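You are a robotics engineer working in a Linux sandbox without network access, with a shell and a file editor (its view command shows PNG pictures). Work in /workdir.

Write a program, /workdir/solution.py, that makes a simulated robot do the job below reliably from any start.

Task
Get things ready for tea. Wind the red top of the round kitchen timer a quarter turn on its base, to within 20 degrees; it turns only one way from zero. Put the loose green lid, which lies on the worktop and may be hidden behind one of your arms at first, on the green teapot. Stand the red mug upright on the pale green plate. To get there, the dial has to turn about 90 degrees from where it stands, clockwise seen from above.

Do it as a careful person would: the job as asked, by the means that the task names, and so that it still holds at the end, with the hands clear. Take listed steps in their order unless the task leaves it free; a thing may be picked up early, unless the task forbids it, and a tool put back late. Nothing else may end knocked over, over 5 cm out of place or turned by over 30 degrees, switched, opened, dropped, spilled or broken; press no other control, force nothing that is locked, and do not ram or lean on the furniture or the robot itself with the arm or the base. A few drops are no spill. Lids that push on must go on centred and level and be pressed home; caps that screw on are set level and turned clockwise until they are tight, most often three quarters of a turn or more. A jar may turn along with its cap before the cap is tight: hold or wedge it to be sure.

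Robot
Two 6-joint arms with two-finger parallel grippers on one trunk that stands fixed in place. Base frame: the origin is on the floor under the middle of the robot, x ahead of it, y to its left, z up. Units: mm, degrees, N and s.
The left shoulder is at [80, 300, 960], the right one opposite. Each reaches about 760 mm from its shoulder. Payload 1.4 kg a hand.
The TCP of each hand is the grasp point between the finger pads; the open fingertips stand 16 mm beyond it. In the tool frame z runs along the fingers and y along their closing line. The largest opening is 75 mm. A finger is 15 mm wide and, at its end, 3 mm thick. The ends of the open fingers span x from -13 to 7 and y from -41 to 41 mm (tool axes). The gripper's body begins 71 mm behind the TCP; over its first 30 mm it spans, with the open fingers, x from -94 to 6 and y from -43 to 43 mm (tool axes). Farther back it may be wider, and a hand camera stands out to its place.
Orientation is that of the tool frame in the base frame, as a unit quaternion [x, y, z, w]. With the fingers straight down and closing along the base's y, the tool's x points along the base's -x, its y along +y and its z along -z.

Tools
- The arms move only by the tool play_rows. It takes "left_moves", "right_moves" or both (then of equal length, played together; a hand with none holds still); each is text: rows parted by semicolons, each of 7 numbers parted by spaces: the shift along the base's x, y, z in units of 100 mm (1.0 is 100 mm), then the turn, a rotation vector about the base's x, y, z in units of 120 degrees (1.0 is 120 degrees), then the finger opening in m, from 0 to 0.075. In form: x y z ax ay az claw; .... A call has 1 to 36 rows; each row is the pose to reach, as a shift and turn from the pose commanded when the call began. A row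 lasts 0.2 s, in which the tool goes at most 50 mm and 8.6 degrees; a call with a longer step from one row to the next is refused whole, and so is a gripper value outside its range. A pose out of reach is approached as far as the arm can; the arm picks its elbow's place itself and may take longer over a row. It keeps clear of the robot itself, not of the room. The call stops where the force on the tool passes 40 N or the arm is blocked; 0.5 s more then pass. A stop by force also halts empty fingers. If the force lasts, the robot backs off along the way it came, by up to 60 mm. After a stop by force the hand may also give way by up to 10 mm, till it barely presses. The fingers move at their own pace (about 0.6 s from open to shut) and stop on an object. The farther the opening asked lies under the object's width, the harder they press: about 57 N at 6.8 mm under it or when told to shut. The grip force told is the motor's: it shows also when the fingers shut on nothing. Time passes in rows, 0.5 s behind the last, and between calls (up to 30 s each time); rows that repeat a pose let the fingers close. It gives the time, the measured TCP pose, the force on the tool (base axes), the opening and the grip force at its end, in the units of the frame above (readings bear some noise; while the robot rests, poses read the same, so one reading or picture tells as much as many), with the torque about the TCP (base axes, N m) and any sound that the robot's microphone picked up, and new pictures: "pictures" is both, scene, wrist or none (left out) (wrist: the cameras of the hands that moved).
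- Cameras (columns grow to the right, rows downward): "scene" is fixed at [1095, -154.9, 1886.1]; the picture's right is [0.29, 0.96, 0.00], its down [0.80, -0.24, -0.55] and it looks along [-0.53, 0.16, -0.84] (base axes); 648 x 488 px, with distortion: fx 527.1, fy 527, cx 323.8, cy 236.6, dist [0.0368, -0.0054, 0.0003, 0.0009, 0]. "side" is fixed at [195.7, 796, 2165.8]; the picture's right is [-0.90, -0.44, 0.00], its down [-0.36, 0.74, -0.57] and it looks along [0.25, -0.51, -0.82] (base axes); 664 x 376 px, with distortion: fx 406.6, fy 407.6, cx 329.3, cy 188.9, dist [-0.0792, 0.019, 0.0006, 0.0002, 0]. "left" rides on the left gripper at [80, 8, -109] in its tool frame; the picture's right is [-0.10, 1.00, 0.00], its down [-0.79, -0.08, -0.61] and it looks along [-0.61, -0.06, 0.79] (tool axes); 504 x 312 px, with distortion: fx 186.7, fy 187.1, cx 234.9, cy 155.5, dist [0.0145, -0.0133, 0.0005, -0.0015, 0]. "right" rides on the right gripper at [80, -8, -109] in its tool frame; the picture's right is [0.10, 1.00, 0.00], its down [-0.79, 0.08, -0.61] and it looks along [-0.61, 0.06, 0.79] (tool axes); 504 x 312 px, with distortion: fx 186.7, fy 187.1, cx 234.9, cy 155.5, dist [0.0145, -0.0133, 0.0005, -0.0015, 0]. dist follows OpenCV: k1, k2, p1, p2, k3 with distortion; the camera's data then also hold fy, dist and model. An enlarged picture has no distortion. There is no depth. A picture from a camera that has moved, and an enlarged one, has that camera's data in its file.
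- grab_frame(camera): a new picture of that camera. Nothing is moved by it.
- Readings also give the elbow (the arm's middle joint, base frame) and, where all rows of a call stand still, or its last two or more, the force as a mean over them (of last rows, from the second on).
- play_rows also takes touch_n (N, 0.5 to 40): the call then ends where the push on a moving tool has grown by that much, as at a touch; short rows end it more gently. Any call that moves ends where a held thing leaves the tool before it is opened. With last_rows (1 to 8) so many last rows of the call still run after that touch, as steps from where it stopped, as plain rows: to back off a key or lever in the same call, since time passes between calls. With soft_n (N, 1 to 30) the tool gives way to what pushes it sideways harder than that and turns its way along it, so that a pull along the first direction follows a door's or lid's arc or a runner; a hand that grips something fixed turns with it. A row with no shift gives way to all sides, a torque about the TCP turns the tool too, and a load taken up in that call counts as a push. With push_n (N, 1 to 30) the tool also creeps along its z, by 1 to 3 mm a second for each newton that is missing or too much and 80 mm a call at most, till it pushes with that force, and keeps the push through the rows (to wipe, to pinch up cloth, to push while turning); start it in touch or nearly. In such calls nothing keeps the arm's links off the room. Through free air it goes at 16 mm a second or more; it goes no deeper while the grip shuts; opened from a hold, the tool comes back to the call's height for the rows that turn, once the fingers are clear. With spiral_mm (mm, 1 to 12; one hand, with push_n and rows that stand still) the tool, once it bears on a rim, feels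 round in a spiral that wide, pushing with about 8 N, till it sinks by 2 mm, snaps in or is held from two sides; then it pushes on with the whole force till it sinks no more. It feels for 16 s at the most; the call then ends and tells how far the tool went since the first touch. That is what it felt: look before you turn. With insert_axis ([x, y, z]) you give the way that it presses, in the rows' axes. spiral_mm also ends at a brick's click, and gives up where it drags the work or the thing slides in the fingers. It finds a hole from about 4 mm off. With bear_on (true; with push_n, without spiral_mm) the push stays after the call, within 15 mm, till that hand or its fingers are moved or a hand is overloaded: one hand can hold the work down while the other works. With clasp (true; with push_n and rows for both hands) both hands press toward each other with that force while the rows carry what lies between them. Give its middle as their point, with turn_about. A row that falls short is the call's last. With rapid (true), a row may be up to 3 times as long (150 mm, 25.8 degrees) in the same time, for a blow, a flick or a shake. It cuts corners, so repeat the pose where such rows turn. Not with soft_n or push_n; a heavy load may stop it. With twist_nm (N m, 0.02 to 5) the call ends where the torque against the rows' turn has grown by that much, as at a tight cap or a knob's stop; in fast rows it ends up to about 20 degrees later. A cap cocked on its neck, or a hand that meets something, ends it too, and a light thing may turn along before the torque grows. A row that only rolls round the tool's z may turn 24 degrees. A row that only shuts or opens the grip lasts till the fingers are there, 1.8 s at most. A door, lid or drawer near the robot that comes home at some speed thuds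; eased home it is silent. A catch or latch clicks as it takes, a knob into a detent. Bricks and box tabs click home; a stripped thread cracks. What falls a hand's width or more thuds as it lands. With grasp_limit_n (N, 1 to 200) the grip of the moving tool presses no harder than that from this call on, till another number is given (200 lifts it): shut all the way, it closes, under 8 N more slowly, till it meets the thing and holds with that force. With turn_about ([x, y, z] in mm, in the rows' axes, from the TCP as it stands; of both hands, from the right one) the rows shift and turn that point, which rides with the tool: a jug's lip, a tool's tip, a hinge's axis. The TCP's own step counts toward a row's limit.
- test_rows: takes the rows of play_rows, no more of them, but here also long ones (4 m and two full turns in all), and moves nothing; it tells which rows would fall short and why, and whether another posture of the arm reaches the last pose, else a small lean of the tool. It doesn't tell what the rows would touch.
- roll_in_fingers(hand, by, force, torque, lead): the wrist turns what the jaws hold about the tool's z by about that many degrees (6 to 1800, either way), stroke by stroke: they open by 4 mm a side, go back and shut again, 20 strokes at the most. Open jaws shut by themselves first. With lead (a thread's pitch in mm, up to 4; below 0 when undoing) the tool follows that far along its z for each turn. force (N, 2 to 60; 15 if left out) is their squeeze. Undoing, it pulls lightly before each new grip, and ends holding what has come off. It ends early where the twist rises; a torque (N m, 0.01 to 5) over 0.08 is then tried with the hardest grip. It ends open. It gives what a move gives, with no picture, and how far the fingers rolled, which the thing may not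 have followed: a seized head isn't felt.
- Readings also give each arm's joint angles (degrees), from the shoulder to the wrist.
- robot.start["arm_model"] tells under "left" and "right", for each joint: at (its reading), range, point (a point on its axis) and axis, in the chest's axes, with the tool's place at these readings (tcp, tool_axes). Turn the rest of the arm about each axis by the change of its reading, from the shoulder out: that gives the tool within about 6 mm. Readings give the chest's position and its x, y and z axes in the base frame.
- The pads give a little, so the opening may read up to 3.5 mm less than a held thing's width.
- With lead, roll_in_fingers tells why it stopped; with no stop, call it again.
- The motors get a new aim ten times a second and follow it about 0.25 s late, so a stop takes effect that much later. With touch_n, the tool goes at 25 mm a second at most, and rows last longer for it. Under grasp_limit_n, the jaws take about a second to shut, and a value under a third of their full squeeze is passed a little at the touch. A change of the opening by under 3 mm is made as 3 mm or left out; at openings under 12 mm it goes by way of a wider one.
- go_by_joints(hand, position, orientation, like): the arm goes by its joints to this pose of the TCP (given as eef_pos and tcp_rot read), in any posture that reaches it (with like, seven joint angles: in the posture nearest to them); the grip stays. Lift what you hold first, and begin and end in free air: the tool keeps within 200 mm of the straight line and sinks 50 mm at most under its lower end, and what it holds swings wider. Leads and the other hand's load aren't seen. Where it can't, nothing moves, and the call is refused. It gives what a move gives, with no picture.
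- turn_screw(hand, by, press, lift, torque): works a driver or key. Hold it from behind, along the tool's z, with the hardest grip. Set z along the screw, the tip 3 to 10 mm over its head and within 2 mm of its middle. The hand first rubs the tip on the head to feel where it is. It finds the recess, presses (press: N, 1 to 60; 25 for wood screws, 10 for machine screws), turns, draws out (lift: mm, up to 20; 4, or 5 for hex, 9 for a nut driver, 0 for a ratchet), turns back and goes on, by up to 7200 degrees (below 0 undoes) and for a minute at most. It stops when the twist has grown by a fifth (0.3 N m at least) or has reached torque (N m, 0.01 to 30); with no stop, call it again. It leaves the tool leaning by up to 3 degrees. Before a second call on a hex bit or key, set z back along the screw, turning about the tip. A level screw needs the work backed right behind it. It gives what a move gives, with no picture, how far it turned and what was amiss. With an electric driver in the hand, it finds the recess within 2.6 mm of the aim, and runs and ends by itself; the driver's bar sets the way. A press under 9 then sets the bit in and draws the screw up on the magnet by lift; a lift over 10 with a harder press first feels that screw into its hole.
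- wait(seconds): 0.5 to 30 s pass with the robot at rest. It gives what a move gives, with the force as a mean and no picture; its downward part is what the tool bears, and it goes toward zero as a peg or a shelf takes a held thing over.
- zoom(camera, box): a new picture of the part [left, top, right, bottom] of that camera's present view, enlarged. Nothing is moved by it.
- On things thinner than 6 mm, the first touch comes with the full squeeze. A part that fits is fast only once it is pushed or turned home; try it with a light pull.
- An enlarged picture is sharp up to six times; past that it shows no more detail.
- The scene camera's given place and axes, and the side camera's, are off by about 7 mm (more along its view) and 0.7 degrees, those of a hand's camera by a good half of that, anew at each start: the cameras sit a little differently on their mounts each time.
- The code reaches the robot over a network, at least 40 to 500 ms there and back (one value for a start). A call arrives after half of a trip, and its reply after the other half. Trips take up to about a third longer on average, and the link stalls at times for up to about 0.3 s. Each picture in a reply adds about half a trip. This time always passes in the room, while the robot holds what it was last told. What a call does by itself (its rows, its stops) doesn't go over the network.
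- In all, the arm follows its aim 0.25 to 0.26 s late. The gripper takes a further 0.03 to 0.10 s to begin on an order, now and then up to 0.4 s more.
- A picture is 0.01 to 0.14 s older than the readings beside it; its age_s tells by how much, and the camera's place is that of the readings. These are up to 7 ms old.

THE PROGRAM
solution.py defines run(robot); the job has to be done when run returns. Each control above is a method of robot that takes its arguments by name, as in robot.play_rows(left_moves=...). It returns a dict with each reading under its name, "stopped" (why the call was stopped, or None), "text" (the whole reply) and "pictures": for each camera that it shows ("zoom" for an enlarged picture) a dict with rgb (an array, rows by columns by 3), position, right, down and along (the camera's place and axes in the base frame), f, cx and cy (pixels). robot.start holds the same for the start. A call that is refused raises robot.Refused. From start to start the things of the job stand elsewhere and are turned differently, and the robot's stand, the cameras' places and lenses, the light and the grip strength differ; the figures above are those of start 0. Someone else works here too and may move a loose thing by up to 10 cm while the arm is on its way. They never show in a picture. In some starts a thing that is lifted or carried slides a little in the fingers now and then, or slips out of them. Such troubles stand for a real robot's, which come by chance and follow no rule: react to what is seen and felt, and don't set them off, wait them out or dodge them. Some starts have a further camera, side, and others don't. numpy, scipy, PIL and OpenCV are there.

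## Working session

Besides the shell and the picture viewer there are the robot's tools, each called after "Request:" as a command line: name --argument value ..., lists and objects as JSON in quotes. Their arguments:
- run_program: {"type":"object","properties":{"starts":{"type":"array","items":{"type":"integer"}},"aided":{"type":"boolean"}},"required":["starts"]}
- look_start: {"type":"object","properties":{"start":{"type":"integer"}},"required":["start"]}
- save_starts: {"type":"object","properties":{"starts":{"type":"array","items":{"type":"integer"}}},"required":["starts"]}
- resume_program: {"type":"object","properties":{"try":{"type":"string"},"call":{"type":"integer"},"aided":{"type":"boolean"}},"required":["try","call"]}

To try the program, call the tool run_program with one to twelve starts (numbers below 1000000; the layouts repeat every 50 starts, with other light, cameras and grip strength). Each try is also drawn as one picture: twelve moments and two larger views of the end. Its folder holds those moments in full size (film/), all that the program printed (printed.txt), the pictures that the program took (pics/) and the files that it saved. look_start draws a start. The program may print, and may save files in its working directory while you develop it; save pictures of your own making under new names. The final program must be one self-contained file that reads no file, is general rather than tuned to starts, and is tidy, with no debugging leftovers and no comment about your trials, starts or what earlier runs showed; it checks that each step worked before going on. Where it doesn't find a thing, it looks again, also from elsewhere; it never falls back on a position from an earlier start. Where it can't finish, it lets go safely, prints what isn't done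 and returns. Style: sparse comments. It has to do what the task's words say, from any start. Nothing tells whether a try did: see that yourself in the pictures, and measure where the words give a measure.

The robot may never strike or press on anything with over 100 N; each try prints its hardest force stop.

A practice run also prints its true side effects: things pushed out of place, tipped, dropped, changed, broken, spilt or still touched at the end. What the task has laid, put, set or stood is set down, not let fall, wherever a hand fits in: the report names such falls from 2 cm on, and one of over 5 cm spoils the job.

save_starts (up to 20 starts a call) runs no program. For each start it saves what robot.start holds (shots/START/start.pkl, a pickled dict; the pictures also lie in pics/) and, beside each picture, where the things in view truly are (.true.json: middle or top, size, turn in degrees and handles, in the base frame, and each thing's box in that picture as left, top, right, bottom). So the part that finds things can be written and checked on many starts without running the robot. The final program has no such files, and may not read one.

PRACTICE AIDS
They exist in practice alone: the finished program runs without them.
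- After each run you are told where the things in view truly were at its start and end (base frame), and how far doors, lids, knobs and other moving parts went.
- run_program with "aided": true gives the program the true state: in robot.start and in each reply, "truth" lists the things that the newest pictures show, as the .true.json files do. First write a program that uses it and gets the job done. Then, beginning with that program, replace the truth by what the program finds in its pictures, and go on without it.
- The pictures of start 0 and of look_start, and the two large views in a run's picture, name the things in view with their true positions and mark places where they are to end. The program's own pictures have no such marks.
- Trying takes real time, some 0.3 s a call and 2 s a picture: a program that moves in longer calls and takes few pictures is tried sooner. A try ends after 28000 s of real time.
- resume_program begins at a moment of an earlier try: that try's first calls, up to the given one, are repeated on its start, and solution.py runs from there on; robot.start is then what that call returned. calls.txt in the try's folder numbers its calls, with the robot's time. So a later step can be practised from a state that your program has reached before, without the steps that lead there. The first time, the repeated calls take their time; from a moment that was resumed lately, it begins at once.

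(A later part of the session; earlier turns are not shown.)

Request:
run_program --starts '[135,136,137,138,139,150,151,152,153,154,155,157]'

```text
start 135: the program ran to its end; ended at 182 s after 108 calls; force stops 0; side effects: none; picture: runs/051_start135/film.png
truly, at the start (base frame, mm): dial middle [521.0, 188.0, 948.0], turned to 0.0 degrees (shut 0.0, open 355.0); teapot lid middle [639.0, -319.0, 920.0], turned 0.0 degrees; teapot middle [613.0, -121.0, 959.0], turned -163.0 degrees; mug middle [679.0, 240.0, 947.0], turned 100.0 degrees; side plate middle [629.0, 468.0, 910.0], turned -5.0 degrees; kitchen timer middle [521.0, 188.0, 917.0], turned -157.0 degrees
truly, at the end (base frame, mm): dial middle [522.0, 186.0, 948.0], turned to 88.0 degrees (shut 0.0, open 355.0); teapot lid middle [611.0, -123.0, 1029.0], turned 19.0 degrees; teapot middle [613.0, -121.0, 959.0], turned -162.0 degrees; mug middle [616.0, 479.0, 954.0], turned 146.0 degrees; side plate middle [629.0, 468.0, 910.0], turned -4.0 degrees; kitchen timer middle [522.0, 186.0, 917.0], turned -159.0 degrees
truly, parts that move: dial turns from 0 (shut) to 355 (open) degrees: 0 at the start, 0 to 100.4 on the way, 88 at the end; spray rocker turns from 12 (shut) to 0 (open) degrees: 0 at the start, 0 to 0 on the way, 0 at the end; spray head slides from 0 (shut) to 150 (open) mm: -0 at the start, -0 to -0 on the way, -0 at the end; pause button slides from 3 (shut) to 0 (open) mm: -0 at the start, -0 to -0 on the way, -0 at the end; tap spout turns from -29 (shut) to 75 (open) degrees: -29.3 at the start, -29.3 to -29.3 on the way, -29.3 at the end; toaster browning dial turns from 0 (shut) to 250 (open) degrees: 100 at the start, 100 to 100 on the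 way, 100 at the end

start 136: the program ran to its end; ended at 230 s after 122 calls; force stops 0; side effects: none; picture: runs/051_start136/film.png
truly, at the start (base frame, mm): dial middle [611.0, 28.0, 948.0], turned to 0.0 degrees (shut 0.0, open 355.0); teapot lid middle [697.0, -378.0, 920.0], turned -47.0 degrees; teapot middle [656.0, -180.0, 959.0], turned 31.0 degrees; mug middle [629.0, 162.0, 947.0], turned 146.0 degrees; side plate middle [615.0, 457.0, 910.0], turned 111.0 degrees; kitchen timer middle [611.0, 28.0, 917.0], turned 18.0 degrees
truly, at the end (base frame, mm): dial middle [611.0, 29.0, 948.0], turned to 85.5 degrees (shut 0.0, open 355.0); teapot lid middle [662.0, -176.0, 1029.0], turned -39.0 degrees; teapot middle [656.0, -180.0, 959.0], turned 31.0 degrees; mug middle [599.0, 457.0, 954.0], turned -179.0 degrees; side plate middle [615.0, 457.0, 910.0], turned 111.0 degrees
truly, parts that move: dial turns from 0 (shut) to 355 (open) degrees: 0 at the start, 0 to 99.8 on the way, 85.5 at the end; spray rocker turns from 12 (shut) to 0 (open) degrees: 0 at the start, 0 to 0 on the way, 0 at the end; spray head slides from 0 (shut) to 150 (open) mm: -0 at the start, -0 to -0 on the way, -0 at the end; toaster browning dial turns from 0 (shut) to 250 (open) degrees: 100 at the start, 100 to 100 on the way, 100 at the end

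start 137: the program ran to its end; ended at 206 s after 109 calls; force stops 0; side effects: none; picture: runs/051_start137/film.png
truly, at the start (base frame, mm): dial middle [591.0, 88.0, 948.0], turned to 0.0 degrees (shut 0.0, open 355.0); teapot lid middle [668.0, -344.0, 920.0], turned 106.0 degrees; teapot middle [581.0, -164.0, 959.0], turned 157.0 degrees; mug middle [566.0, 235.0, 947.0], turned -158.0 degrees; side plate middle [568.0, 484.0, 910.0], turned -56.0 degrees; kitchen timer middle [591.0, 88.0, 917.0], turned 28.0 degrees; sponge middle [825.0, -166.0, 914.0]
truly, at the end (base frame, mm): dial middle [590.0, 89.0, 948.0], turned to 85.8 degrees (shut 0.0, open 355.0); teapot lid middle [580.0, -162.0, 1029.0], turned 125.0 degrees; teapot middle [581.0, -164.0, 959.0], turned 157.0 degrees; mug middle [559.0, 473.0, 954.0], turned -125.0 degrees; side plate middle [568.0, 484.0, 910.0], turned -56.0 degrees; kitchen timer middle [590.0, 89.0, 917.0], turned 27.0 degrees
truly, parts that move: dial turns from 0 (shut) to 355 (open) degrees: 0 at the start, 0 to 99.5 on the way, 85.8 at the end; spray rocker turns from 12 (shut) to 0 (open) degrees: 0 at the start, 0 to 0 on the way, 0 at the end; spray head slides from 0 (shut) to 150 (open) mm: -0 at the start, -0 to -0 on the way, -0 at the end; pause button slides from 3 (shut) to 0 (open) mm: -0 at the start, -0 to -0 on the way, -0 at the end; strainer knob slides from 0 (shut) to 4 (open) mm: 0 at the start, 0 to 0 on the way, 0 at the end; toaster browning dial turns from 0 (shut) to 250 (open) degrees: 100 at the start, 100 to 100 on the way, 100 at the end; top drawer slides from 0 (shut) to 475 (open) mm: 0 at the start, 0 to 0 on the way, 0 at the end; toaster cancel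 button slides from 0 (shut) to 2 (open) mm: -0 at the start, -0 to -0 on the way, -0 at the end

start 138: the program ran to its end; ended at 247 s after 137 calls; force stops 0; side effects: none; picture: runs/051_start138/film.png
truly, at the start (base frame, mm): dial middle [589.0, 107.0, 948.0], turned to 0.0 degrees (shut 0.0, open 355.0); teapot lid middle [690.0, -444.0, 920.0], turned 120.0 degrees; teapot middle [631.0, -212.0, 959.0], turned 163.0 degrees; mug middle [599.0, 234.0, 947.0], turned -15.0 degrees; side plate middle [614.0, 447.0, 910.0], turned 134.0 degrees; kitchen timer middle [589.0, 107.0, 917.0], turned -73.0 degrees
truly, at the end (base frame, mm): dial middle [586.0, 109.0, 948.0], turned to 87.7 degrees (shut 0.0, open 355.0); teapot lid middle [629.0, -209.0, 1029.0], turned 142.0 degrees; teapot middle [631.0, -212.0, 959.0], turned 163.0 degrees; mug middle [624.0, 452.0, 954.0], turned 17.0 degrees; side plate middle [614.0, 447.0, 910.0], turned 134.0 degrees; kitchen timer middle [586.0, 109.0, 917.0], turned -75.0 degrees
truly, parts that move: dial turns from 0 (shut) to 355 (open) degrees: 0 at the start, 0 to 100.6 on the way, 87.7 at the end; spray rocker turns from 12 (shut) to 0 (open) degrees: 0 at the start, 0 to 0 on the way, 0 at the end; spray head slides from 0 (shut) to 150 (open) mm: -0 at the start, -0 to -0 on the way, -0 at the end; pause button slides from 3 (shut) to 0 (open) mm: -0 at the start, -0 to -0 on the way, -0 at the end; toaster browning dial turns from 0 (shut) to 250 (open) degrees: 100 at the start, 100 to 100 on the way, 100 at the end; top drawer slides from 0 (shut) to 475 (open) mm: 0 at the start, 0 to 0 on the way, 0 at the end

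start 139: the program ran to its end; ended at 233 s after 138 calls; force stops 0; side effects: none; picture: runs/051_start139/film.png
truly, at the start (base frame, mm): dial middle [556.0, 23.0, 948.0], turned to 0.0 degrees (shut 0.0, open 355.0); teapot lid middle [670.0, -390.0, 920.0], turned 45.0 degrees; teapot middle [617.0, -174.0, 959.0], turned 164.0 degrees; mug middle [602.0, 244.0, 947.0], turned 42.0 degrees; side plate middle [560.0, 527.0, 910.0], turned 14.0 degrees; kitchen timer middle [556.0, 23.0, 917.0], turned -121.0 degrees; sponge middle [825.0, -267.0, 914.0]
truly, at the end (base frame, mm): dial middle [556.0, 24.0, 948.0], turned to 82.8 degrees (shut 0.0, open 355.0); teapot lid middle [614.0, -172.0, 1029.0], turned 66.0 degrees; teapot middle [617.0, -174.0, 959.0], turned 164.0 degrees; mug middle [567.0, 542.0, 954.0], turned 65.0 degrees; side plate middle [560.0, 527.0, 910.0], turned 14.0 degrees; kitchen timer middle [556.0, 24.0, 917.0], turned -122.0 degrees
truly, parts that move: dial turns from 0 (shut) to 355 (open) degrees: 0 at the start, 0 to 99.4 on the way, 82.8 at the end; spray rocker turns from 12 (shut) to 0 (open) degrees: 0 at the start, 0 to 0 on the way, 0 at the end; spray head slides from 0 (shut) to 150 (open) mm: -0 at the start, -0 to -0 on the way, -0 at the end; toaster browning dial turns from 0 (shut) to 250 (open) degrees: 100 at the start, 100 to 100 on the way, 100 at the end; top drawer slides from 0 (shut) to 475 (open) mm: 0 at the start, 0 to 0 on the way, 0 at the end; toaster cancel button slides from 0 (shut) to 2 (open) mm: -0 at the start, -0 to -0 on the way, -0 at the end
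forget left
recover the mug isn't where it was

start 150: the program ran to its end; ended at 355 s after 179 calls; force stops 0; side effects: none; picture: runs/051_start150/film.png
truly, at the start (base frame, mm): dial middle [573.0, 76.0, 948.0], turned to 0.0 degrees (shut 0.0, open 355.0); teapot lid middle [663.0, -386.0, 920.0], turned -42.0 degrees; teapot middle [596.0, -163.0, 959.0], turned -17.0 degrees; mug middle [669.0, 229.0, 947.0], turned -91.0 degrees; side plate middle [624.0, 443.0, 910.0], turned -79.0 degrees; kitchen timer middle [573.0, 76.0, 917.0], turned -14.0 degrees; sponge middle [825.0, -207.0, 914.0]
truly, at the end (base frame, mm): dial middle [573.0, 78.0, 948.0], turned to 97.1 degrees (shut 0.0, open 355.0); teapot lid middle [596.0, -164.0, 1029.0], turned -19.0 degrees; teapot middle [596.0, -163.0, 959.0], turned -17.0 degrees; mug middle [629.0, 427.0, 954.0], turned -64.0 degrees; side plate middle [624.0, 443.0, 910.0], turned -79.0 degrees; kitchen timer middle [573.0, 78.0, 917.0], turned -16.0 degrees
truly, parts that move: dial turns from 0 (shut) to 355 (open) degrees: 0 at the start, 0 to 100.3 on the way, 97.1 at the end; spray rocker turns from 12 (shut) to 0 (open) degrees: 0 at the start, 0 to 0 on the way, 0 at the end; spray head slides from 0 (shut) to 150 (open) mm: -0 at the start, -0 to -0 on the way, -0 at the end; pause button slides from 3 (shut) to 0 (open) mm: -0 at the start, -0 to -0 on the way, -0 at the end; tap spout turns from -29 (shut) to 75 (open) degrees: -29.3 at the start, -29.3 to -29.3 on the way, -29.3 at the end; toaster browning dial turns from 0 (shut) to 250 (open) degrees: 100 at the start, 100 to 100 on the way, 100 at the end; toaster cancel button slides from 0 (shut) to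 2 (open) mm: -0 at the start, -0 to -0 on the way, -0 at the end
recover the left arm stopped: stopped in row 10 (left hand): the held thing le

start 151: the program ran to its end; ended at 185 s after 126 calls; force stops 0; side effects: none; picture: runs/051_start151/film.png
truly, at the start (base frame, mm): dial middle [530.0, -64.0, 948.0], turned to 0.0 degrees (shut 0.0, open 355.0); teapot lid middle [565.0, -491.0, 920.0], turned 46.0 degrees; teapot middle [492.0, -256.0, 959.0], turned -137.0 degrees; mug middle [502.0, 68.0, 947.0], turned -33.0 degrees; side plate middle [445.0, 397.0, 910.0], turned 79.0 degrees; kitchen timer middle [530.0, -64.0, 917.0], turned 82.0 degrees; sponge middle [725.0, -284.0, 914.0]
truly, at the end (base frame, mm): dial middle [530.0, -64.0, 948.0], turned to 87.0 degrees (shut 0.0, open 355.0); teapot lid middle [491.0, -257.0, 1029.0], turned 73.0 degrees; teapot middle [492.0, -256.0, 959.0], turned -137.0 degrees; mug middle [463.0, 401.0, 954.0], turned 2.0 degrees; side plate middle [445.0, 397.0, 910.0], turned 79.0 degrees; kitchen timer middle [530.0, -64.0, 917.0], turned 81.0 degrees
truly, parts that move: dial turns from 0 (shut) to 355 (open) degrees: 0 at the start, 0 to 99.4 on the way, 87 at the end; spray rocker turns from 12 (shut) to 0 (open) degrees: 0 at the start, 0 to 0 on the way, 0 at the end; spray head slides from 0 (shut) to 150 (open) mm: -0 at the start, -0 to -0 on the way, -0 at the end; pause button slides from 3 (shut) to 0 (open) mm: -0 at the start, -0 to -0 on the way, -0 at the end; strainer knob slides from 0 (shut) to 4 (open) mm: 0 at the start, 0 to 0 on the way, 0 at the end; top drawer slides from 0 (shut) to 475 (open) mm: 0 at the start, 0 to 0 on the way, 0 at the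 end; toaster browning dial turns from 0 (shut) to 250 (open) degrees: 100 at the start, 100 to 100 on the way, 100 at the end

start 152: the program ran to its end; ended at 231 s after 121 calls; force stops 0; side effects: none; picture: runs/051_start152/film.png
truly, at the start (base frame, mm): dial middle [536.0, 157.0, 948.0], turned to 0.0 degrees (shut 0.0, open 355.0); teapot lid middle [664.0, -357.0, 920.0], turned -98.0 degrees; teapot middle [637.0, -90.0, 959.0], turned 110.0 degrees; mug middle [655.0, 222.0, 947.0], turned 93.0 degrees; side plate middle [580.0, 471.0, 910.0], turned 163.0 degrees; kitchen timer middle [536.0, 157.0, 917.0], turned 28.0 degrees
truly, at the end (base frame, mm): dial middle [537.0, 154.0, 948.0], turned to 83.0 degrees (shut 0.0, open 355.0); teapot lid middle [637.0, -85.0, 1029.0], turned -79.0 degrees; teapot middle [637.0, -90.0, 959.0], turned 110.0 degrees; mug middle [562.0, 475.0, 954.0], turned 162.0 degrees; side plate middle [580.0, 471.0, 910.0], turned 163.0 degrees; kitchen timer middle [537.0, 154.0, 917.0], turned 26.0 degrees
truly, parts that move: dial turns from 0 (shut) to 355 (open) degrees: 0 at the start, 0 to 100.2 on the way, 83 at the end; spray rocker turns from 12 (shut) to 0 (open) degrees: 0 at the start, 0 to 0 on the way, 0 at the end; spray head slides from 0 (shut) to 150 (open) mm: -0 at the start, -0 to -0 on the way, -0 at the end; tap spout turns from -29 (shut) to 75 (open) degrees: -29.3 at the start, -29.3 to -29.3 on the way, -29.3 at the end; pause button slides from 3 (shut) to 0 (open) mm: -0 at the start, -0 to -0 on the way, -0 at the end
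recover the mug keeps moving

start 153: the program ran to its end; ended at 222 s after 141 calls; force stops 0; side effects: none; picture: runs/051_start153/film.png
truly, at the start (base frame, mm): dial middle [536.0, -22.0, 948.0], turned to 0.0 degrees (shut 0.0, open 355.0); teapot lid middle [629.0, -451.0, 920.0], turned -88.0 degrees; teapot middle [558.0, -215.0, 959.0], turned -143.0 degrees; mug middle [664.0, 183.0, 947.0], turned -85.0 degrees; side plate middle [589.0, 430.0, 910.0], turned 23.0 degrees; kitchen timer middle [536.0, -22.0, 917.0], turned -119.0 degrees
truly, at the end (base frame, mm): dial middle [536.0, -22.0, 948.0], turned to 85.1 degrees (shut 0.0, open 355.0); teapot lid middle [558.0, -216.0, 1029.0], turned -65.0 degrees; teapot middle [558.0, -215.0, 959.0], turned -143.0 degrees; mug middle [595.0, 418.0, 954.0], turned -63.0 degrees; side plate middle [589.0, 430.0, 910.0], turned 23.0 degrees; kitchen timer middle [536.0, -22.0, 917.0], turned -121.0 degrees
truly, parts that move: dial turns from 0 (shut) to 355 (open) degrees: 0 at the start, 0 to 100.4 on the way, 85.1 at the end; spray rocker turns from 12 (shut) to 0 (open) degrees: 0 at the start, 0 to 0 on the way, 0 at the end; spray head slides from 0 (shut) to 150 (open) mm: -0 at the start, -0 to -0 on the way, -0 at the end; pause button slides from 3 (shut) to 0 (open) mm: -0 at the start, -0 to -0 on the way, -0 at the end; tap spout turns from -29 (shut) to 75 (open) degrees: -29.3 at the start, -29.3 to -29.3 on the way, -29.3 at the end; toaster browning dial turns from 0 (shut) to 250 (open) degrees: 100 at the start, 100 to 100 on the way, 100 at the end; top drawer slides from 0 (shut) to 475 (open) mm: 0 at the start, 0 to 0 on the way, 0 at the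 end; toaster cancel button slides from 0 (shut) to 2 (open) mm: -0 at the start, -0 to -0 on the way, -0 at the end
recover the mug slides in the fingers
recover the mug keeps moving

start 154: the program ran to its end; ended at 313 s after 180 calls; force stops 0; side effects: none; picture: runs/051_start154/film.png
truly, at the start (base frame, mm): dial middle [665.0, 88.0, 948.0], turned to 0.0 degrees (shut 0.0, open 355.0); teapot lid middle [627.0, -407.0, 920.0], turned 168.0 degrees; teapot middle [589.0, -156.0, 959.0], turned -130.0 degrees; mug middle [517.0, 203.0, 947.0], turned 14.0 degrees; side plate middle [566.0, 460.0, 910.0], turned -41.0 degrees; kitchen timer middle [665.0, 88.0, 917.0], turned 131.0 degrees; sponge middle [825.0, -203.0, 914.0]
truly, at the end (base frame, mm): dial middle [664.0, 93.0, 948.0], turned to 82.7 degrees (shut 0.0, open 355.0); teapot lid middle [587.0, -158.0, 1029.0], turned -166.0 degrees; teapot middle [589.0, -156.0, 959.0], turned -130.0 degrees; mug middle [579.0, 471.0, 954.0], turned 47.0 degrees; side plate middle [566.0, 460.0, 910.0], turned -41.0 degrees
truly, parts that move: dial turns from 0 (shut) to 355 (open) degrees: 0 at the start, 0 to 94.6 on the way, 82.7 at the end; spray rocker turns from 12 (shut) to 0 (open) degrees: 0 at the start, 0 to 0 on the way, 0 at the end; spray head slides from 0 (shut) to 150 (open) mm: -0 at the start, -0 to -0 on the way, -0 at the end; strainer knob slides from 0 (shut) to 4 (open) mm: 0 at the start, 0 to 0 on the way, 0 at the end; tap spout turns from -29 (shut) to 75 (open) degrees: -29.3 at the start, -29.3 to -29.3 on the way, -29.3 at the end; tap temperature collar turns from 0 (shut) to 80 (open) degrees: 0 at the start, 0 to 0 on the way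, 0 at the end; tap lever turns from 0 (shut) to 24 (open) degrees: 0 at the start, 0 to 0 on the way, 0 at the end; toaster browning dial turns from 0 (shut) to 250 (open) degrees: 100 at the start, 100 to 100 on the way, 100 at the end

start 155: the program ran to its end; ended at 252 s after 133 calls; force stops 0; side effects: none; picture: runs/051_start155/film.png
truly, at the start (base frame, mm): dial middle [567.0, 38.0, 948.0], turned to 0.0 degrees (shut 0.0, open 355.0); teapot lid middle [647.0, -376.0, 920.0], turned 28.0 degrees; teapot middle [569.0, -154.0, 959.0], turned 131.0 degrees; mug middle [572.0, 162.0, 947.0], turned -61.0 degrees; side plate middle [559.0, 393.0, 910.0], turned -102.0 degrees; kitchen timer middle [567.0, 38.0, 917.0], turned -3.0 degrees; sponge middle [825.0, -199.0, 914.0]
truly, at the end (base frame, mm): dial middle [567.0, 37.0, 948.0], turned to 83.0 degrees (shut 0.0, open 355.0); teapot lid middle [569.0, -149.0, 1029.0], turned 52.0 degrees; teapot middle [569.0, -154.0, 959.0], turned 131.0 degrees; mug middle [571.0, 381.0, 954.0], turned -57.0 degrees; side plate middle [559.0, 393.0, 910.0], turned -102.0 degrees; kitchen timer middle [567.0, 37.0, 917.0], turned -4.0 degrees
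truly, parts that move: dial turns from 0 (shut) to 355 (open) degrees: 0 at the start, 0 to 99.6 on the way, 83 at the end; spray rocker turns from 12 (shut) to 0 (open) degrees: 0 at the start, 0 to 0 on the way, 0 at the end; spray head slides from 0 (shut) to 150 (open) mm: -0 at the start, -0 to -0 on the way, -0 at the end
recover the timer is hard to reach
recover the mug keeps moving

start 157: the program ran to its end; ended at 317 s after 189 calls; force stops 0; side effects: none; picture: runs/051_start157/film.png
truly, at the start (base frame, mm): dial middle [629.0, 95.0, 948.0], turned to 0.0 degrees (shut 0.0, open 355.0); teapot lid middle [655.0, -402.0, 920.0], turned 81.0 degrees; teapot middle [617.0, -184.0, 959.0], turned -18.0 degrees; mug middle [570.0, 200.0, 947.0], turned -178.0 degrees; side plate middle [619.0, 381.0, 910.0], turned 95.0 degrees; kitchen timer middle [629.0, 95.0, 917.0], turned -84.0 degrees
truly, at the end (base frame, mm): dial middle [627.0, 98.0, 948.0], turned to 85.9 degrees (shut 0.0, open 355.0); teapot lid middle [621.0, -184.0, 1029.0], turned 102.0 degrees; teapot middle [617.0, -184.0, 959.0], turned -18.0 degrees; mug middle [603.0, 373.0, 954.0], turned -150.0 degrees; side plate middle [619.0, 381.0, 910.0], turned 95.0 degrees; kitchen timer middle [627.0, 98.0, 917.0], turned -91.0 degrees
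truly, parts that move: dial turns from 0 (shut) to 355 (open) degrees: 0 at the start, 0 to 98.8 on the way, 85.9 at the end; spray rocker turns from 12 (shut) to 0 (open) degrees: 0 at the start, 0 to 0 on the way, 0 at the end; spray head slides from 0 (shut) to 150 (open) mm: -0 at the start, -0 to -0 on the way, -0 at the end; pause button slides from 3 (shut) to 0 (open) mm: -0 at the start, -0 to -0 on the way, -0 at the end; toaster browning dial turns from 0 (shut) to 250 (open) degrees: 100 at the start, 100 to 100 on the way, 100 at the end
recover the timer is hard to reach
```

```bash
cd /workdir && for s in 150 154 157; do echo == $s; grep -E 'plan_stroke|DIAL|plan_take|RECOVER|SITS|!!' runs/051_start$s/trace.txt | sed 's/| true.*//' | cut -c1-130; done
```

```text
== 150
 14   8.1 plan_stroke ['left', 46.0, 5.7, 51.5]
 26  34.1 DIAL 0 zero 254 unchecked 0 marks [0.1 0.  0. ] 
 32  48.4 DIAL 50 zero 204 unchecked 51 marks [0.] 
 32  48.4 plan_stroke ['left', 46.0, 5.7, 53.0]
 42  65.9 DIAL 48 zero 206 unchecked 51 marks [0. 0. 0.] 
 48  80.2 DIAL 99 zero 155 unchecked 104 marks [0.] 
 52  86.1 DIAL 97 zero 157 unchecked 104 marks [0.] 
 57  95.8 DIAL 99 zero 156 unchecked 0 marks [0.8] 
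 57  95.8 plan_take ['right', 48.0, -10.0, 0.0, 44.0]
 94 162.3 SITS lid True 
 94 162.3 plan_take ['left', 51.0, 9.3, 1.0, 44.0]
      !! 112 play_rows stopped in row 10 (left hand): the held thing left the tool; the commanded pose is now the measured one {} 
112 204.9 RECOVER Trouble the left arm stopped: stopped in row 10 (left hand): the held thing left the tool; the commanded pose is
119 213.9 plan_take ['left', 51.0, 13.5, 1.0, 44.0]
148 288.0 SITS mug False 
151 303.8 SITS mug True 
151 303.8 plan_stroke ['left', 46.0, -9.3, 25.4]
163 322.4 DIAL 75 zero 180 unchecked 0 marks [0. 0.] 
169 334.9 DIAL 99 zero 156 unchecked 25 marks [0.] 
173 340.5 DIAL 98 zero 157 unchecked 25 marks [0.] 
176 347.4 DIAL 97 zero 156 unchecked 0 marks [0.8] 
== 154
 14   6.7 plan_stroke ['left', 58.0, 15.5, 20.6]
 25  29.3 DIAL 0 zero 41 unchecked 0 marks [0. 0. 0. 0.] 
 31  39.1 DIAL 20 zero 21 unchecked 20 marks [0. 0.] 
 31  39.1 plan_stroke ['left', 58.0, 15.5, 20.8]
 44  65.3 DIAL 18 zero 23 unchecked 20 marks [0. 0. 0. 0.] 
 50  75.4 DIAL 37 zero 4 unchecked 40 marks [0. 0.] 
 50  75.4 plan_stroke ['left', 58.0, 15.5, 22.0]
 60  91.9 DIAL 36 zero 5 unchecked 40 marks [0. 0. 0. 0.] 
 66 102.4 DIAL 56 zero 345 unchecked 62 marks [0. 0.] 
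 66 102.4 plan_stroke ['left', 58.0, 15.5, 23.5]
 78 125.3 DIAL 54 zero 347 unchecked 62 marks [0. 0. 0. 0.] 
 84 135.3 DIAL 76 zero 325 unchecked 85 marks [0. 0.] 
 84 135.3 plan_stroke ['left', 55.0, 5.5, 13.5]
 95 154.1 DIAL 75 zero 326 unchecked 85 marks [0. 0. 0. 0.] 
101 164.2 DIAL 87 zero 314 unchecked 98 marks [0. 0.] 
101 164.2 plan_stroke ['left', 55.0, 10.5, 16.0]
113 187.6 DIAL 85 zero 316 unchecked 98 marks [0. 0. 0. 0.] 
119 198.1 DIAL 99 zero 302 unchecked 114 marks [0. 0.] 
122 203.8 DIAL 99 zero 302 unchecked 114 marks [0.] 
122 203.8 plan_take ['right', 44.0, -10.7, 0.0, 44.0]
150 251.3 SITS lid True 
150 251.3 plan_take ['left', 33.0, -13.2, -1.0, 44.0]
177 302.6 SITS mug True 
== 157
 14   6.7 plan_stroke ['left', 58.0, 31.3, 20.6]
 19  15.6 RECOVER Outdated the timer is hard to reach
 19  15.6 plan_stroke ['left', 61.0, 31.3, 20.6]
 27  27.3 DIAL 0 zero 187 unchecked 0 marks [0.9 0.8 0. ] 
 33  37.2 DIAL 20 zero 166 unchecked 0 marks [0.9 0. ] 
 33  37.2 plan_stroke ['left', 61.0, 31.3, 20.8]
 41  50.2 DIAL 18 zero 167 unchecked 0 marks [0.9 0.8] 
 47  60.5 DIAL 38 zero 147 unchecked 0 marks [0.9 0. ] 
 47  60.5 plan_stroke ['left', 61.0, 31.3, 21.7]
 55  74.4 DIAL 36 zero 148 unchecked 0 marks [0.9 0.8 0. ] 
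 61  84.4 DIAL 56 zero 128 unchecked 0 marks [0.9 0. ] 
 61  84.4 plan_stroke ['left', 61.0, 31.3, 23.5]
 73 106.4 DIAL 55 zero 129 unchecked 0 marks [0.8 0.8 0.8 0. ] 
 79 116.6 DIAL 76 zero 107 unchecked 0 marks [0.9 0. ] 
 79 116.6 plan_stroke ['left', 55.0, 26.3, 13.5]
 87 131.0 DIAL 74 zero 108 unchecked 0 marks [0.9 0.8 0. ] 
 93 140.4 DIAL 86 zero 96 unchecked 0 marks [0.9 0. ] 
 93 140.4 plan_stroke ['left', 52.0, 21.3, 8.5]
103 158.9 DIAL 85 zero 97 unchecked 0 marks [0.9 0.9 0. ] 
109 167.6 DIAL 90 zero 90 unchecked 0 marks [0.9 0. ] 
109 167.6 plan_stroke ['left', 55.0, 26.3, 13.0]
118 183.1 DIAL 89 zero 91 unchecked 0 marks [0.8 0.8 0. ] 
124 192.2 DIAL 100 zero 80 unchecked 0 marks [0.9 0. ] 
124 192.2 plan_take ['right', 48.0, -9.3, 0.0, 44.0]
152 237.2 SITS lid True 
152 237.2 plan_take ['left', 39.0, -9.2, 1.0, 44.0]
186 305.1 SITS mug True 
```

Request:
run_program --starts '[158,159,161,162,163,164,166,167,168,169,172,175]'

```text
start 158: the program ran to its end; ended at 385 s after 245 calls; force stops 0; side effects: none; picture: runs/052_start158/film.png
truly, at the start (base frame, mm): dial middle [645.0, 38.0, 948.0], turned to 0.0 degrees (shut 0.0, open 355.0); teapot lid middle [713.0, -376.0, 920.0], turned -82.0 degrees; teapot middle [672.0, -150.0, 959.0], turned -3.0 degrees; mug middle [580.0, 211.0, 947.0], turned -176.0 degrees; side plate middle [611.0, 501.0, 910.0], turned -110.0 degrees; kitchen timer middle [645.0, 38.0, 917.0], turned -31.0 degrees
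truly, at the end (base frame, mm): dial middle [644.0, 41.0, 948.0], turned to 98.1 degrees (shut 0.0, open 355.0); teapot lid middle [677.0, -151.0, 1029.0], turned -51.0 degrees; teapot middle [672.0, -150.0, 959.0], turned -3.0 degrees; mug middle [597.0, 494.0, 954.0], turned -145.0 degrees; side plate middle [611.0, 501.0, 910.0], turned -110.0 degrees
truly, parts that move: dial turns from 0 (shut) to 355 (open) degrees: 0 at the start, 0 to 100.4 on the way, 98.1 at the end; spray rocker turns from 12 (shut) to 0 (open) degrees: 0 at the start, 0 to 0 on the way, 0 at the end; spray head slides from 0 (shut) to 150 (open) mm: -0 at the start, -0 to -0 on the way, -0 at the end; pause button slides from 3 (shut) to 0 (open) mm: -0 at the start, -0 to -0 on the way, -0 at the end; strainer knob slides from 0 (shut) to 4 (open) mm: 0 at the start, 0 to 0 on the way, 0 at the end; toaster browning dial turns from 0 (shut) to 250 (open) degrees: 100 at the start, 100 to 100 on the way, 100 at the end; top drawer slides from 0 (shut) to 475 (open) mm: 0 at the start, 0 to 0 on the way, 0 at the end; toaster cancel button slides from 0 (shut) to 2 (open) mm: -0 at the start, -0 to -0 on the way, -0 at the end
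forget right
recover the lid keeps moving
recover the mug keeps moving
recover the mug slides in the fingers
recover the mug keeps moving

start 159: the program ran to its end; ended at 207 s after 115 calls; force stops 0; side effects: none; picture: runs/052_start159/film.png
truly, at the start (base frame, mm): dial middle [509.0, 15.0, 948.0], turned to 0.0 degrees (shut 0.0, open 355.0); teapot lid middle [651.0, -421.0, 920.0], turned -79.0 degrees; teapot middle [571.0, -217.0, 959.0], turned -152.0 degrees; mug middle [600.0, 204.0, 947.0], turned 113.0 degrees; side plate middle [595.0, 427.0, 910.0], turned -122.0 degrees; kitchen timer middle [509.0, 15.0, 917.0], turned 173.0 degrees
truly, at the end (base frame, mm): dial middle [508.0, 15.0, 948.0], turned to 87.9 degrees (shut 0.0, open 355.0); teapot lid middle [567.0, -218.0, 1029.0], turned -54.0 degrees; teapot middle [571.0, -217.0, 959.0], turned -152.0 degrees; mug middle [585.0, 439.0, 954.0], turned 141.0 degrees; side plate middle [595.0, 427.0, 910.0], turned -122.0 degrees; kitchen timer middle [508.0, 15.0, 917.0], turned 171.0 degrees
truly, parts that move: dial turns from 0 (shut) to 355 (open) degrees: 0 at the start, 0 to 101.6 on the way, 87.9 at the end; spray rocker turns from 12 (shut) to 0 (open) degrees: 0 at the start, 0 to 0 on the way, 0 at the end; spray head slides from 0 (shut) to 150 (open) mm: -0 at the start, -0 to -0 on the way, -0 at the end; pause button slides from 3 (shut) to 0 (open) mm: -0 at the start, -0 to -0 on the way, -0 at the end; toaster browning dial turns from 0 (shut) to 250 (open) degrees: 100 at the start, 100 to 100 on the way, 100 at the end
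recover the lid keeps moving

start 161: the program ran to its end; ended at 225 s after 126 calls; force stops 0; side effects: none; picture: runs/052_start161/film.png
truly, at the start (base frame, mm): dial middle [643.0, 5.0, 948.0], turned to 0.0 degrees (shut 0.0, open 355.0); teapot lid middle [631.0, -392.0, 920.0], turned 107.0 degrees; teapot middle [559.0, -186.0, 959.0], turned -178.0 degrees; mug middle [576.0, 220.0, 947.0], turned 45.0 degrees; side plate middle [573.0, 475.0, 910.0], turned -109.0 degrees; kitchen timer middle [643.0, 5.0, 917.0], turned -57.0 degrees
truly, at the end (base frame, mm): dial middle [642.0, 6.0, 948.0], turned to 82.8 degrees (shut 0.0, open 355.0); teapot lid middle [555.0, -185.0, 1029.0], turned 130.0 degrees; teapot middle [559.0, -186.0, 959.0], turned -178.0 degrees; mug middle [579.0, 489.0, 954.0], turned 60.0 degrees; side plate middle [573.0, 475.0, 910.0], turned -109.0 degrees
truly, parts that move: dial turns from 0 (shut) to 355 (open) degrees: 0 at the start, 0 to 96.7 on the way, 82.8 at the end; spray rocker turns from 12 (shut) to 0 (open) degrees: 0 at the start, 0 to 0 on the way, 0 at the end; spray head slides from 0 (shut) to 150 (open) mm: -0 at the start, -0 to -0 on the way, -0 at the end; pause button slides from 3 (shut) to 0 (open) mm: -0 at the start, -0 to -0 on the way, -0 at the end; toaster browning dial turns from 0 (shut) to 250 (open) degrees: 100 at the start, 100 to 100 on the way, 100 at the end

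start 162: the program ran to its end; ended at 199 s after 114 calls; force stops 0; side effects: none; picture: runs/052_start162/film.png
truly, at the start (base frame, mm): dial middle [530.0, 35.0, 948.0], turned to 0.0 degrees (shut 0.0, open 355.0); teapot lid middle [642.0, -400.0, 920.0], turned 166.0 degrees; teapot middle [617.0, -160.0, 959.0], turned -47.0 degrees; mug middle [537.0, 209.0, 947.0], turned -53.0 degrees; side plate middle [557.0, 439.0, 910.0], turned -42.0 degrees; kitchen timer middle [530.0, 35.0, 917.0], turned -17.0 degrees
truly, at the end (base frame, mm): dial middle [530.0, 35.0, 948.0], turned to 86.4 degrees (shut 0.0, open 355.0); teapot lid middle [617.0, -162.0, 1029.0], turned -170.0 degrees; teapot middle [617.0, -160.0, 959.0], turned -47.0 degrees; mug middle [572.0, 433.0, 954.0], turned -28.0 degrees; side plate middle [557.0, 439.0, 910.0], turned -42.0 degrees; kitchen timer middle [530.0, 35.0, 917.0], turned -18.0 degrees
truly, parts that move: dial turns from 0 (shut) to 355 (open) degrees: 0 at the start, 0 to 99.7 on the way, 86.4 at the end; spray rocker turns from 12 (shut) to 0 (open) degrees: 0 at the start, 0 to 0 on the way, 0 at the end; spray head slides from 0 (shut) to 150 (open) mm: -0 at the start, -0 to -0 on the way, -0 at the end; pause button slides from 3 (shut) to 0 (open) mm: -0 at the start, -0 to -0 on the way, -0 at the end; toaster browning dial turns from 0 (shut) to 250 (open) degrees: 100 at the start, 100 to 100 on the way, 100 at the end

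start 163: the program ran to its end; ended at 182 s after 113 calls; force stops 0; side effects: none; picture: runs/052_start163/film.png
truly, at the start (base frame, mm): dial middle [523.0, 87.0, 948.0], turned to 0.0 degrees (shut 0.0, open 355.0); teapot lid middle [654.0, -323.0, 920.0], turned 127.0 degrees; teapot middle [609.0, -102.0, 959.0], turned 138.0 degrees; mug middle [589.0, 213.0, 947.0], turned -93.0 degrees; side plate middle [548.0, 478.0, 910.0], turned 91.0 degrees; kitchen timer middle [523.0, 87.0, 917.0], turned 168.0 degrees
truly, at the end (base frame, mm): dial middle [523.0, 86.0, 948.0], turned to 89.6 degrees (shut 0.0, open 355.0); teapot lid middle [606.0, -100.0, 1029.0], turned 150.0 degrees; teapot middle [609.0, -102.0, 959.0], turned 138.0 degrees; mug middle [552.0, 464.0, 954.0], turned -75.0 degrees; side plate middle [548.0, 478.0, 910.0], turned 91.0 degrees; kitchen timer middle [523.0, 86.0, 917.0], turned 167.0 degrees
truly, parts that move: dial turns from 0 (shut) to 355 (open) degrees: 0 at the start, 0 to 102.2 on the way, 89.6 at the end; spray rocker turns from 12 (shut) to 0 (open) degrees: 0 at the start, 0 to 0 on the way, 0 at the end; spray head slides from 0 (shut) to 150 (open) mm: -0 at the start, -0 to -0 on the way, -0 at the end; pause button slides from 3 (shut) to 0 (open) mm: -0 at the start, -0 to -0 on the way, -0 at the end; strainer knob slides from 0 (shut) to 4 (open) mm: 0 at the start, 0 to 0 on the way, 0 at the end

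start 164: the program ran to its end; ended at 252 s after 125 calls; force stops 0; side effects: none; picture: runs/052_start164/film.png
truly, at the start (base frame, mm): dial middle [544.0, 105.0, 948.0], turned to 0.0 degrees (shut 0.0, open 355.0); teapot lid middle [642.0, -399.0, 920.0], turned -99.0 degrees; teapot middle [608.0, -160.0, 959.0], turned 153.0 degrees; mug middle [663.0, 252.0, 947.0], turned -94.0 degrees; side plate middle [551.0, 451.0, 910.0], turned -174.0 degrees; kitchen timer middle [544.0, 105.0, 917.0], turned -6.0 degrees; sponge middle [825.0, -273.0, 914.0]
truly, at the end (base frame, mm): dial middle [544.0, 105.0, 948.0], turned to 81.5 degrees (shut 0.0, open 355.0); teapot lid middle [607.0, -157.0, 1029.0], turned -75.0 degrees; teapot middle [608.0, -160.0, 959.0], turned 153.0 degrees; mug middle [548.0, 437.0, 954.0], turned -84.0 degrees; side plate middle [551.0, 451.0, 910.0], turned -174.0 degrees; kitchen timer middle [544.0, 105.0, 917.0], turned -7.0 degrees
truly, parts that move: dial turns from 0 (shut) to 355 (open) degrees: 0 at the start, 0 to 99.2 on the way, 81.5 at the end; spray rocker turns from 12 (shut) to 0 (open) degrees: 0 at the start, 0 to 0 on the way, 0 at the end; spray head slides from 0 (shut) to 150 (open) mm: -0 at the start, -0 to -0 on the way, -0 at the end; pause button slides from 3 (shut) to 0 (open) mm: -0 at the start, -0 to -0 on the way, -0 at the end; tap spout turns from -29 (shut) to 75 (open) degrees: -29.3 at the start, -29.3 to -29.3 on the way, -29.3 at the end; toaster browning dial turns from 0 (shut) to 250 (open) degrees: 100 at the start, 100 to 100 on the way, 100 at the end; top drawer slides from 0 (shut) to 475 (open) mm: 0 at the start, 0 to 0 on the way, 0 at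 the end
recover the left arm stopped: stopped in row 5 (left hand): the held thing lef

start 166: the program ran to its end; ended at 145 s after 105 calls; force stops 0; side effects: none; picture: runs/052_start166/film.png
truly, at the start (base frame, mm): dial middle [439.0, -40.0, 948.0], turned to 0.0 degrees (shut 0.0, open 355.0); teapot lid middle [480.0, -447.0, 920.0], turned -6.0 degrees; teapot middle [448.0, -243.0, 959.0], turned -70.0 degrees; mug middle [495.0, 155.0, 947.0], turned -103.0 degrees; side plate middle [461.0, 381.0, 910.0], turned -51.0 degrees; kitchen timer middle [439.0, -40.0, 917.0], turned -41.0 degrees
truly, at the end (base frame, mm): dial middle [439.0, -39.0, 948.0], turned to 91.5 degrees (shut 0.0, open 355.0); teapot lid middle [450.0, -246.0, 1029.0], turned 22.0 degrees; teapot middle [448.0, -243.0, 959.0], turned -70.0 degrees; mug middle [467.0, 368.0, 954.0], turned -75.0 degrees; side plate middle [461.0, 381.0, 910.0], turned -51.0 degrees; kitchen timer middle [439.0, -39.0, 917.0], turned -42.0 degrees; sponge middle [675.0, -229.0, 914.0]
truly, parts that move: dial turns from 0 (shut) to 355 (open) degrees: 0 at the start, 0 to 100.6 on the way, 91.5 at the end; spray rocker turns from 12 (shut) to 0 (open) degrees: 0 at the start, 0 to 0 on the way, 0 at the end; spray head slides from 0 (shut) to 150 (open) mm: -0 at the start, -0 to -0 on the way, -0 at the end; pause button slides from 3 (shut) to 0 (open) mm: -0 at the start, -0 to -0 on the way, -0 at the end; tap spout turns from -29 (shut) to 75 (open) degrees: -29.3 at the start, -29.3 to -29.3 on the way, -29.3 at the end; strainer knob slides from 0 (shut) to 4 (open) mm: 0 at the start, 0 to 0 on the way, 0 at the end; toaster browning dial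 turns from 0 (shut) to 250 (open) degrees: 100 at the start, 100 to 100 on the way, 100 at the end; toaster cancel button slides from 0 (shut) to 2 (open) mm: -0 at the start, -0 to -0 on the way, -0 at the end

start 167: the program ran to its end; ended at 201 s after 127 calls; force stops 0; side effects: none; picture: runs/052_start167/film.png
truly, at the start (base frame, mm): dial middle [561.0, 131.0, 948.0], turned to 0.0 degrees (shut 0.0, open 355.0); teapot lid middle [708.0, -344.0, 920.0], turned -180.0 degrees; teapot middle [671.0, -99.0, 959.0], turned 6.0 degrees; mug middle [686.0, 213.0, 947.0], turned 59.0 degrees; side plate middle [622.0, 424.0, 910.0], turned -9.0 degrees; kitchen timer middle [561.0, 131.0, 917.0], turned 96.0 degrees
truly, at the end (base frame, mm): dial middle [561.0, 131.0, 948.0], turned to 86.2 degrees (shut 0.0, open 355.0); teapot lid middle [672.0, -100.0, 1029.0], turned -151.0 degrees; teapot middle [671.0, -99.0, 959.0], turned 6.0 degrees; mug middle [622.0, 442.0, 954.0], turned 91.0 degrees; side plate middle [622.0, 424.0, 910.0], turned -9.0 degrees; kitchen timer middle [561.0, 131.0, 917.0], turned 95.0 degrees
truly, parts that move: dial turns from 0 (shut) to 355 (open) degrees: 0 at the start, 0 to 100.5 on the way, 86.2 at the end; spray rocker turns from 12 (shut) to 0 (open) degrees: 0 at the start, 0 to 0 on the way, 0 at the end; spray head slides from 0 (shut) to 150 (open) mm: -0 at the start, -0 to -0 on the way, -0 at the end; pause button slides from 3 (shut) to 0 (open) mm: -0 at the start, -0 to -0 on the way, -0 at the end

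start 168: the program ran to its end; ended at 254 s after 138 calls; force stops 0; side effects: none; picture: runs/052_start168/film.png
truly, at the start (base frame, mm): dial middle [543.0, 6.0, 948.0], turned to 0.0 degrees (shut 0.0, open 355.0); teapot lid middle [645.0, -390.0, 920.0], turned -90.0 degrees; teapot middle [582.0, -188.0, 959.0], turned -104.0 degrees; mug middle [598.0, 231.0, 947.0], turned -176.0 degrees; side plate middle [559.0, 517.0, 910.0], turned 98.0 degrees; kitchen timer middle [543.0, 6.0, 917.0], turned 154.0 degrees
truly, at the end (base frame, mm): dial middle [542.0, 6.0, 948.0], turned to 82.4 degrees (shut 0.0, open 355.0); teapot lid middle [583.0, -190.0, 1029.0], turned -68.0 degrees; teapot middle [582.0, -188.0, 959.0], turned -103.0 degrees; mug middle [545.0, 508.0, 954.0], turned -139.0 degrees; side plate middle [559.0, 517.0, 910.0], turned 97.0 degrees; kitchen timer middle [542.0, 6.0, 917.0], turned 153.0 degrees
truly, parts that move: dial turns from 0 (shut) to 355 (open) degrees: 0 at the start, 0 to 101 on the way, 82.4 at the end; spray rocker turns from 12 (shut) to 0 (open) degrees: 0 at the start, 0 to 0 on the way, 0 at the end; spray head slides from 0 (shut) to 150 (open) mm: -0 at the start, -0 to -0 on the way, -0 at the end; top drawer slides from 0 (shut) to 475 (open) mm: 0 at the start, 0 to 0 on the way, 0 at the end; toaster browning dial turns from 0 (shut) to 250 (open) degrees: 100 at the start, 100 to 100 on the way, 100 at the end; toaster cancel button slides from 0 (shut) to 2 (open) mm: -0 at the start, -0 to -0 on the way, -0 at the end
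recover things keep moving
recover the left arm stopped: stopped in row 8 (left hand): the held thing lef

start 169: the program ran to its end; ended at 186 s after 110 calls; force stops 0; side effects: none; picture: runs/052_start169/film.png
truly, at the start (base frame, mm): dial middle [495.0, 25.0, 948.0], turned to 0.0 degrees (shut 0.0, open 355.0); teapot lid middle [626.0, -394.0, 920.0], turned -172.0 degrees; teapot middle [570.0, -195.0, 959.0], turned -87.0 degrees; mug middle [542.0, 158.0, 947.0], turned 56.0 degrees; side plate middle [557.0, 392.0, 910.0], turned -61.0 degrees; kitchen timer middle [495.0, 25.0, 917.0], turned 164.0 degrees
truly, at the end (base frame, mm): dial middle [495.0, 25.0, 948.0], turned to 87.3 degrees (shut 0.0, open 355.0); teapot lid middle [572.0, -198.0, 1029.0], turned -166.0 degrees; teapot middle [570.0, -195.0, 959.0], turned -87.0 degrees; mug middle [564.0, 408.0, 954.0], turned 74.0 degrees; side plate middle [557.0, 392.0, 910.0], turned -61.0 degrees; kitchen timer middle [495.0, 25.0, 917.0], turned 162.0 degrees
truly, parts that move: dial turns from 0 (shut) to 355 (open) degrees: 0 at the start, 0 to 99.8 on the way, 87.3 at the end; spray rocker turns from 12 (shut) to 0 (open) degrees: 0 at the start, 0 to 0 on the way, 0 at the end; spray head slides from 0 (shut) to 150 (open) mm: -0 at the start, -0 to -0 on the way, -0 at the end; pause button slides from 3 (shut) to 0 (open) mm: -0 at the start, -0 to -0 on the way, -0 at the end

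start 172: the program ran to its end; ended at 209 s after 123 calls; force stops 0; side effects: none; picture: runs/052_start172/film.png
truly, at the start (base frame, mm): dial middle [447.0, 110.0, 948.0], turned to 0.0 degrees (shut 0.0, open 355.0); teapot lid middle [604.0, -343.0, 920.0], turned 137.0 degrees; teapot middle [574.0, -122.0, 959.0], turned -105.0 degrees; mug middle [614.0, 240.0, 947.0], turned 0.0 degrees; side plate middle [497.0, 487.0, 910.0], turned 4.0 degrees; kitchen timer middle [447.0, 110.0, 917.0], turned -115.0 degrees
truly, at the end (base frame, mm): dial middle [447.0, 109.0, 948.0], turned to 84.8 degrees (shut 0.0, open 355.0); teapot lid middle [575.0, -124.0, 1029.0], turned 162.0 degrees; teapot middle [574.0, -122.0, 959.0], turned -105.0 degrees; mug middle [510.0, 499.0, 954.0], turned 44.0 degrees; side plate middle [497.0, 487.0, 910.0], turned 4.0 degrees; kitchen timer middle [447.0, 109.0, 917.0], turned -117.0 degrees
truly, parts that move: dial turns from 0 (shut) to 355 (open) degrees: 0 at the start, 0 to 99.3 on the way, 84.8 at the end; spray rocker turns from 12 (shut) to 0 (open) degrees: 0 at the start, 0 to 0 on the way, 0 at the end; spray head slides from 0 (shut) to 150 (open) mm: -0 at the start, -0 to -0 on the way, -0 at the end; pause button slides from 3 (shut) to 0 (open) mm: -0 at the start, -0 to -0 on the way, -0 at the end; tap spout turns from -29 (shut) to 75 (open) degrees: -29.3 at the start, -29.3 to -29.3 on the way, -29.3 at the end
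recover the mug slides in the fingers

start 175: the program ran to its end; ended at 155 s after 120 calls; force stops 0; side effects: none; picture: runs/052_start175/film.png
truly, at the start (base frame, mm): dial middle [524.0, 50.0, 948.0], turned to 0.0 degrees (shut 0.0, open 355.0); teapot lid middle [639.0, -373.0, 920.0], turned -179.0 degrees; teapot middle [578.0, -180.0, 959.0], turned 176.0 degrees; mug middle [625.0, 184.0, 947.0], turned -146.0 degrees; side plate middle [587.0, 415.0, 910.0], turned 166.0 degrees; kitchen timer middle [524.0, 50.0, 917.0], turned 126.0 degrees
truly, at the end (base frame, mm): dial middle [524.0, 49.0, 948.0], turned to 88.7 degrees (shut 0.0, open 355.0); teapot lid middle [575.0, -183.0, 1029.0], turned 158.0 degrees; teapot middle [578.0, -180.0, 959.0], turned 176.0 degrees; mug middle [576.0, 408.0, 954.0], turned -137.0 degrees; side plate middle [587.0, 415.0, 910.0], turned 166.0 degrees; kitchen timer middle [524.0, 49.0, 917.0], turned 125.0 degrees
truly, parts that move: dial turns from 0 (shut) to 355 (open) degrees: 0 at the start, 0 to 98.6 on the way, 88.7 at the end; spray rocker turns from 12 (shut) to 0 (open) degrees: 0 at the start, 0 to 0 on the way, 0 at the end; spray head slides from 0 (shut) to 150 (open) mm: -0 at the start, -0 to -0 on the way, -0 at the end; pause button slides from 3 (shut) to 0 (open) mm: -0 at the start, -0 to -0 on the way, -0 at the end; toaster browning dial turns from 0 (shut) to 250 (open) degrees: 100 at the start, 100 to 100 on the way, 100 at the end
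recover the lid keeps moving
```

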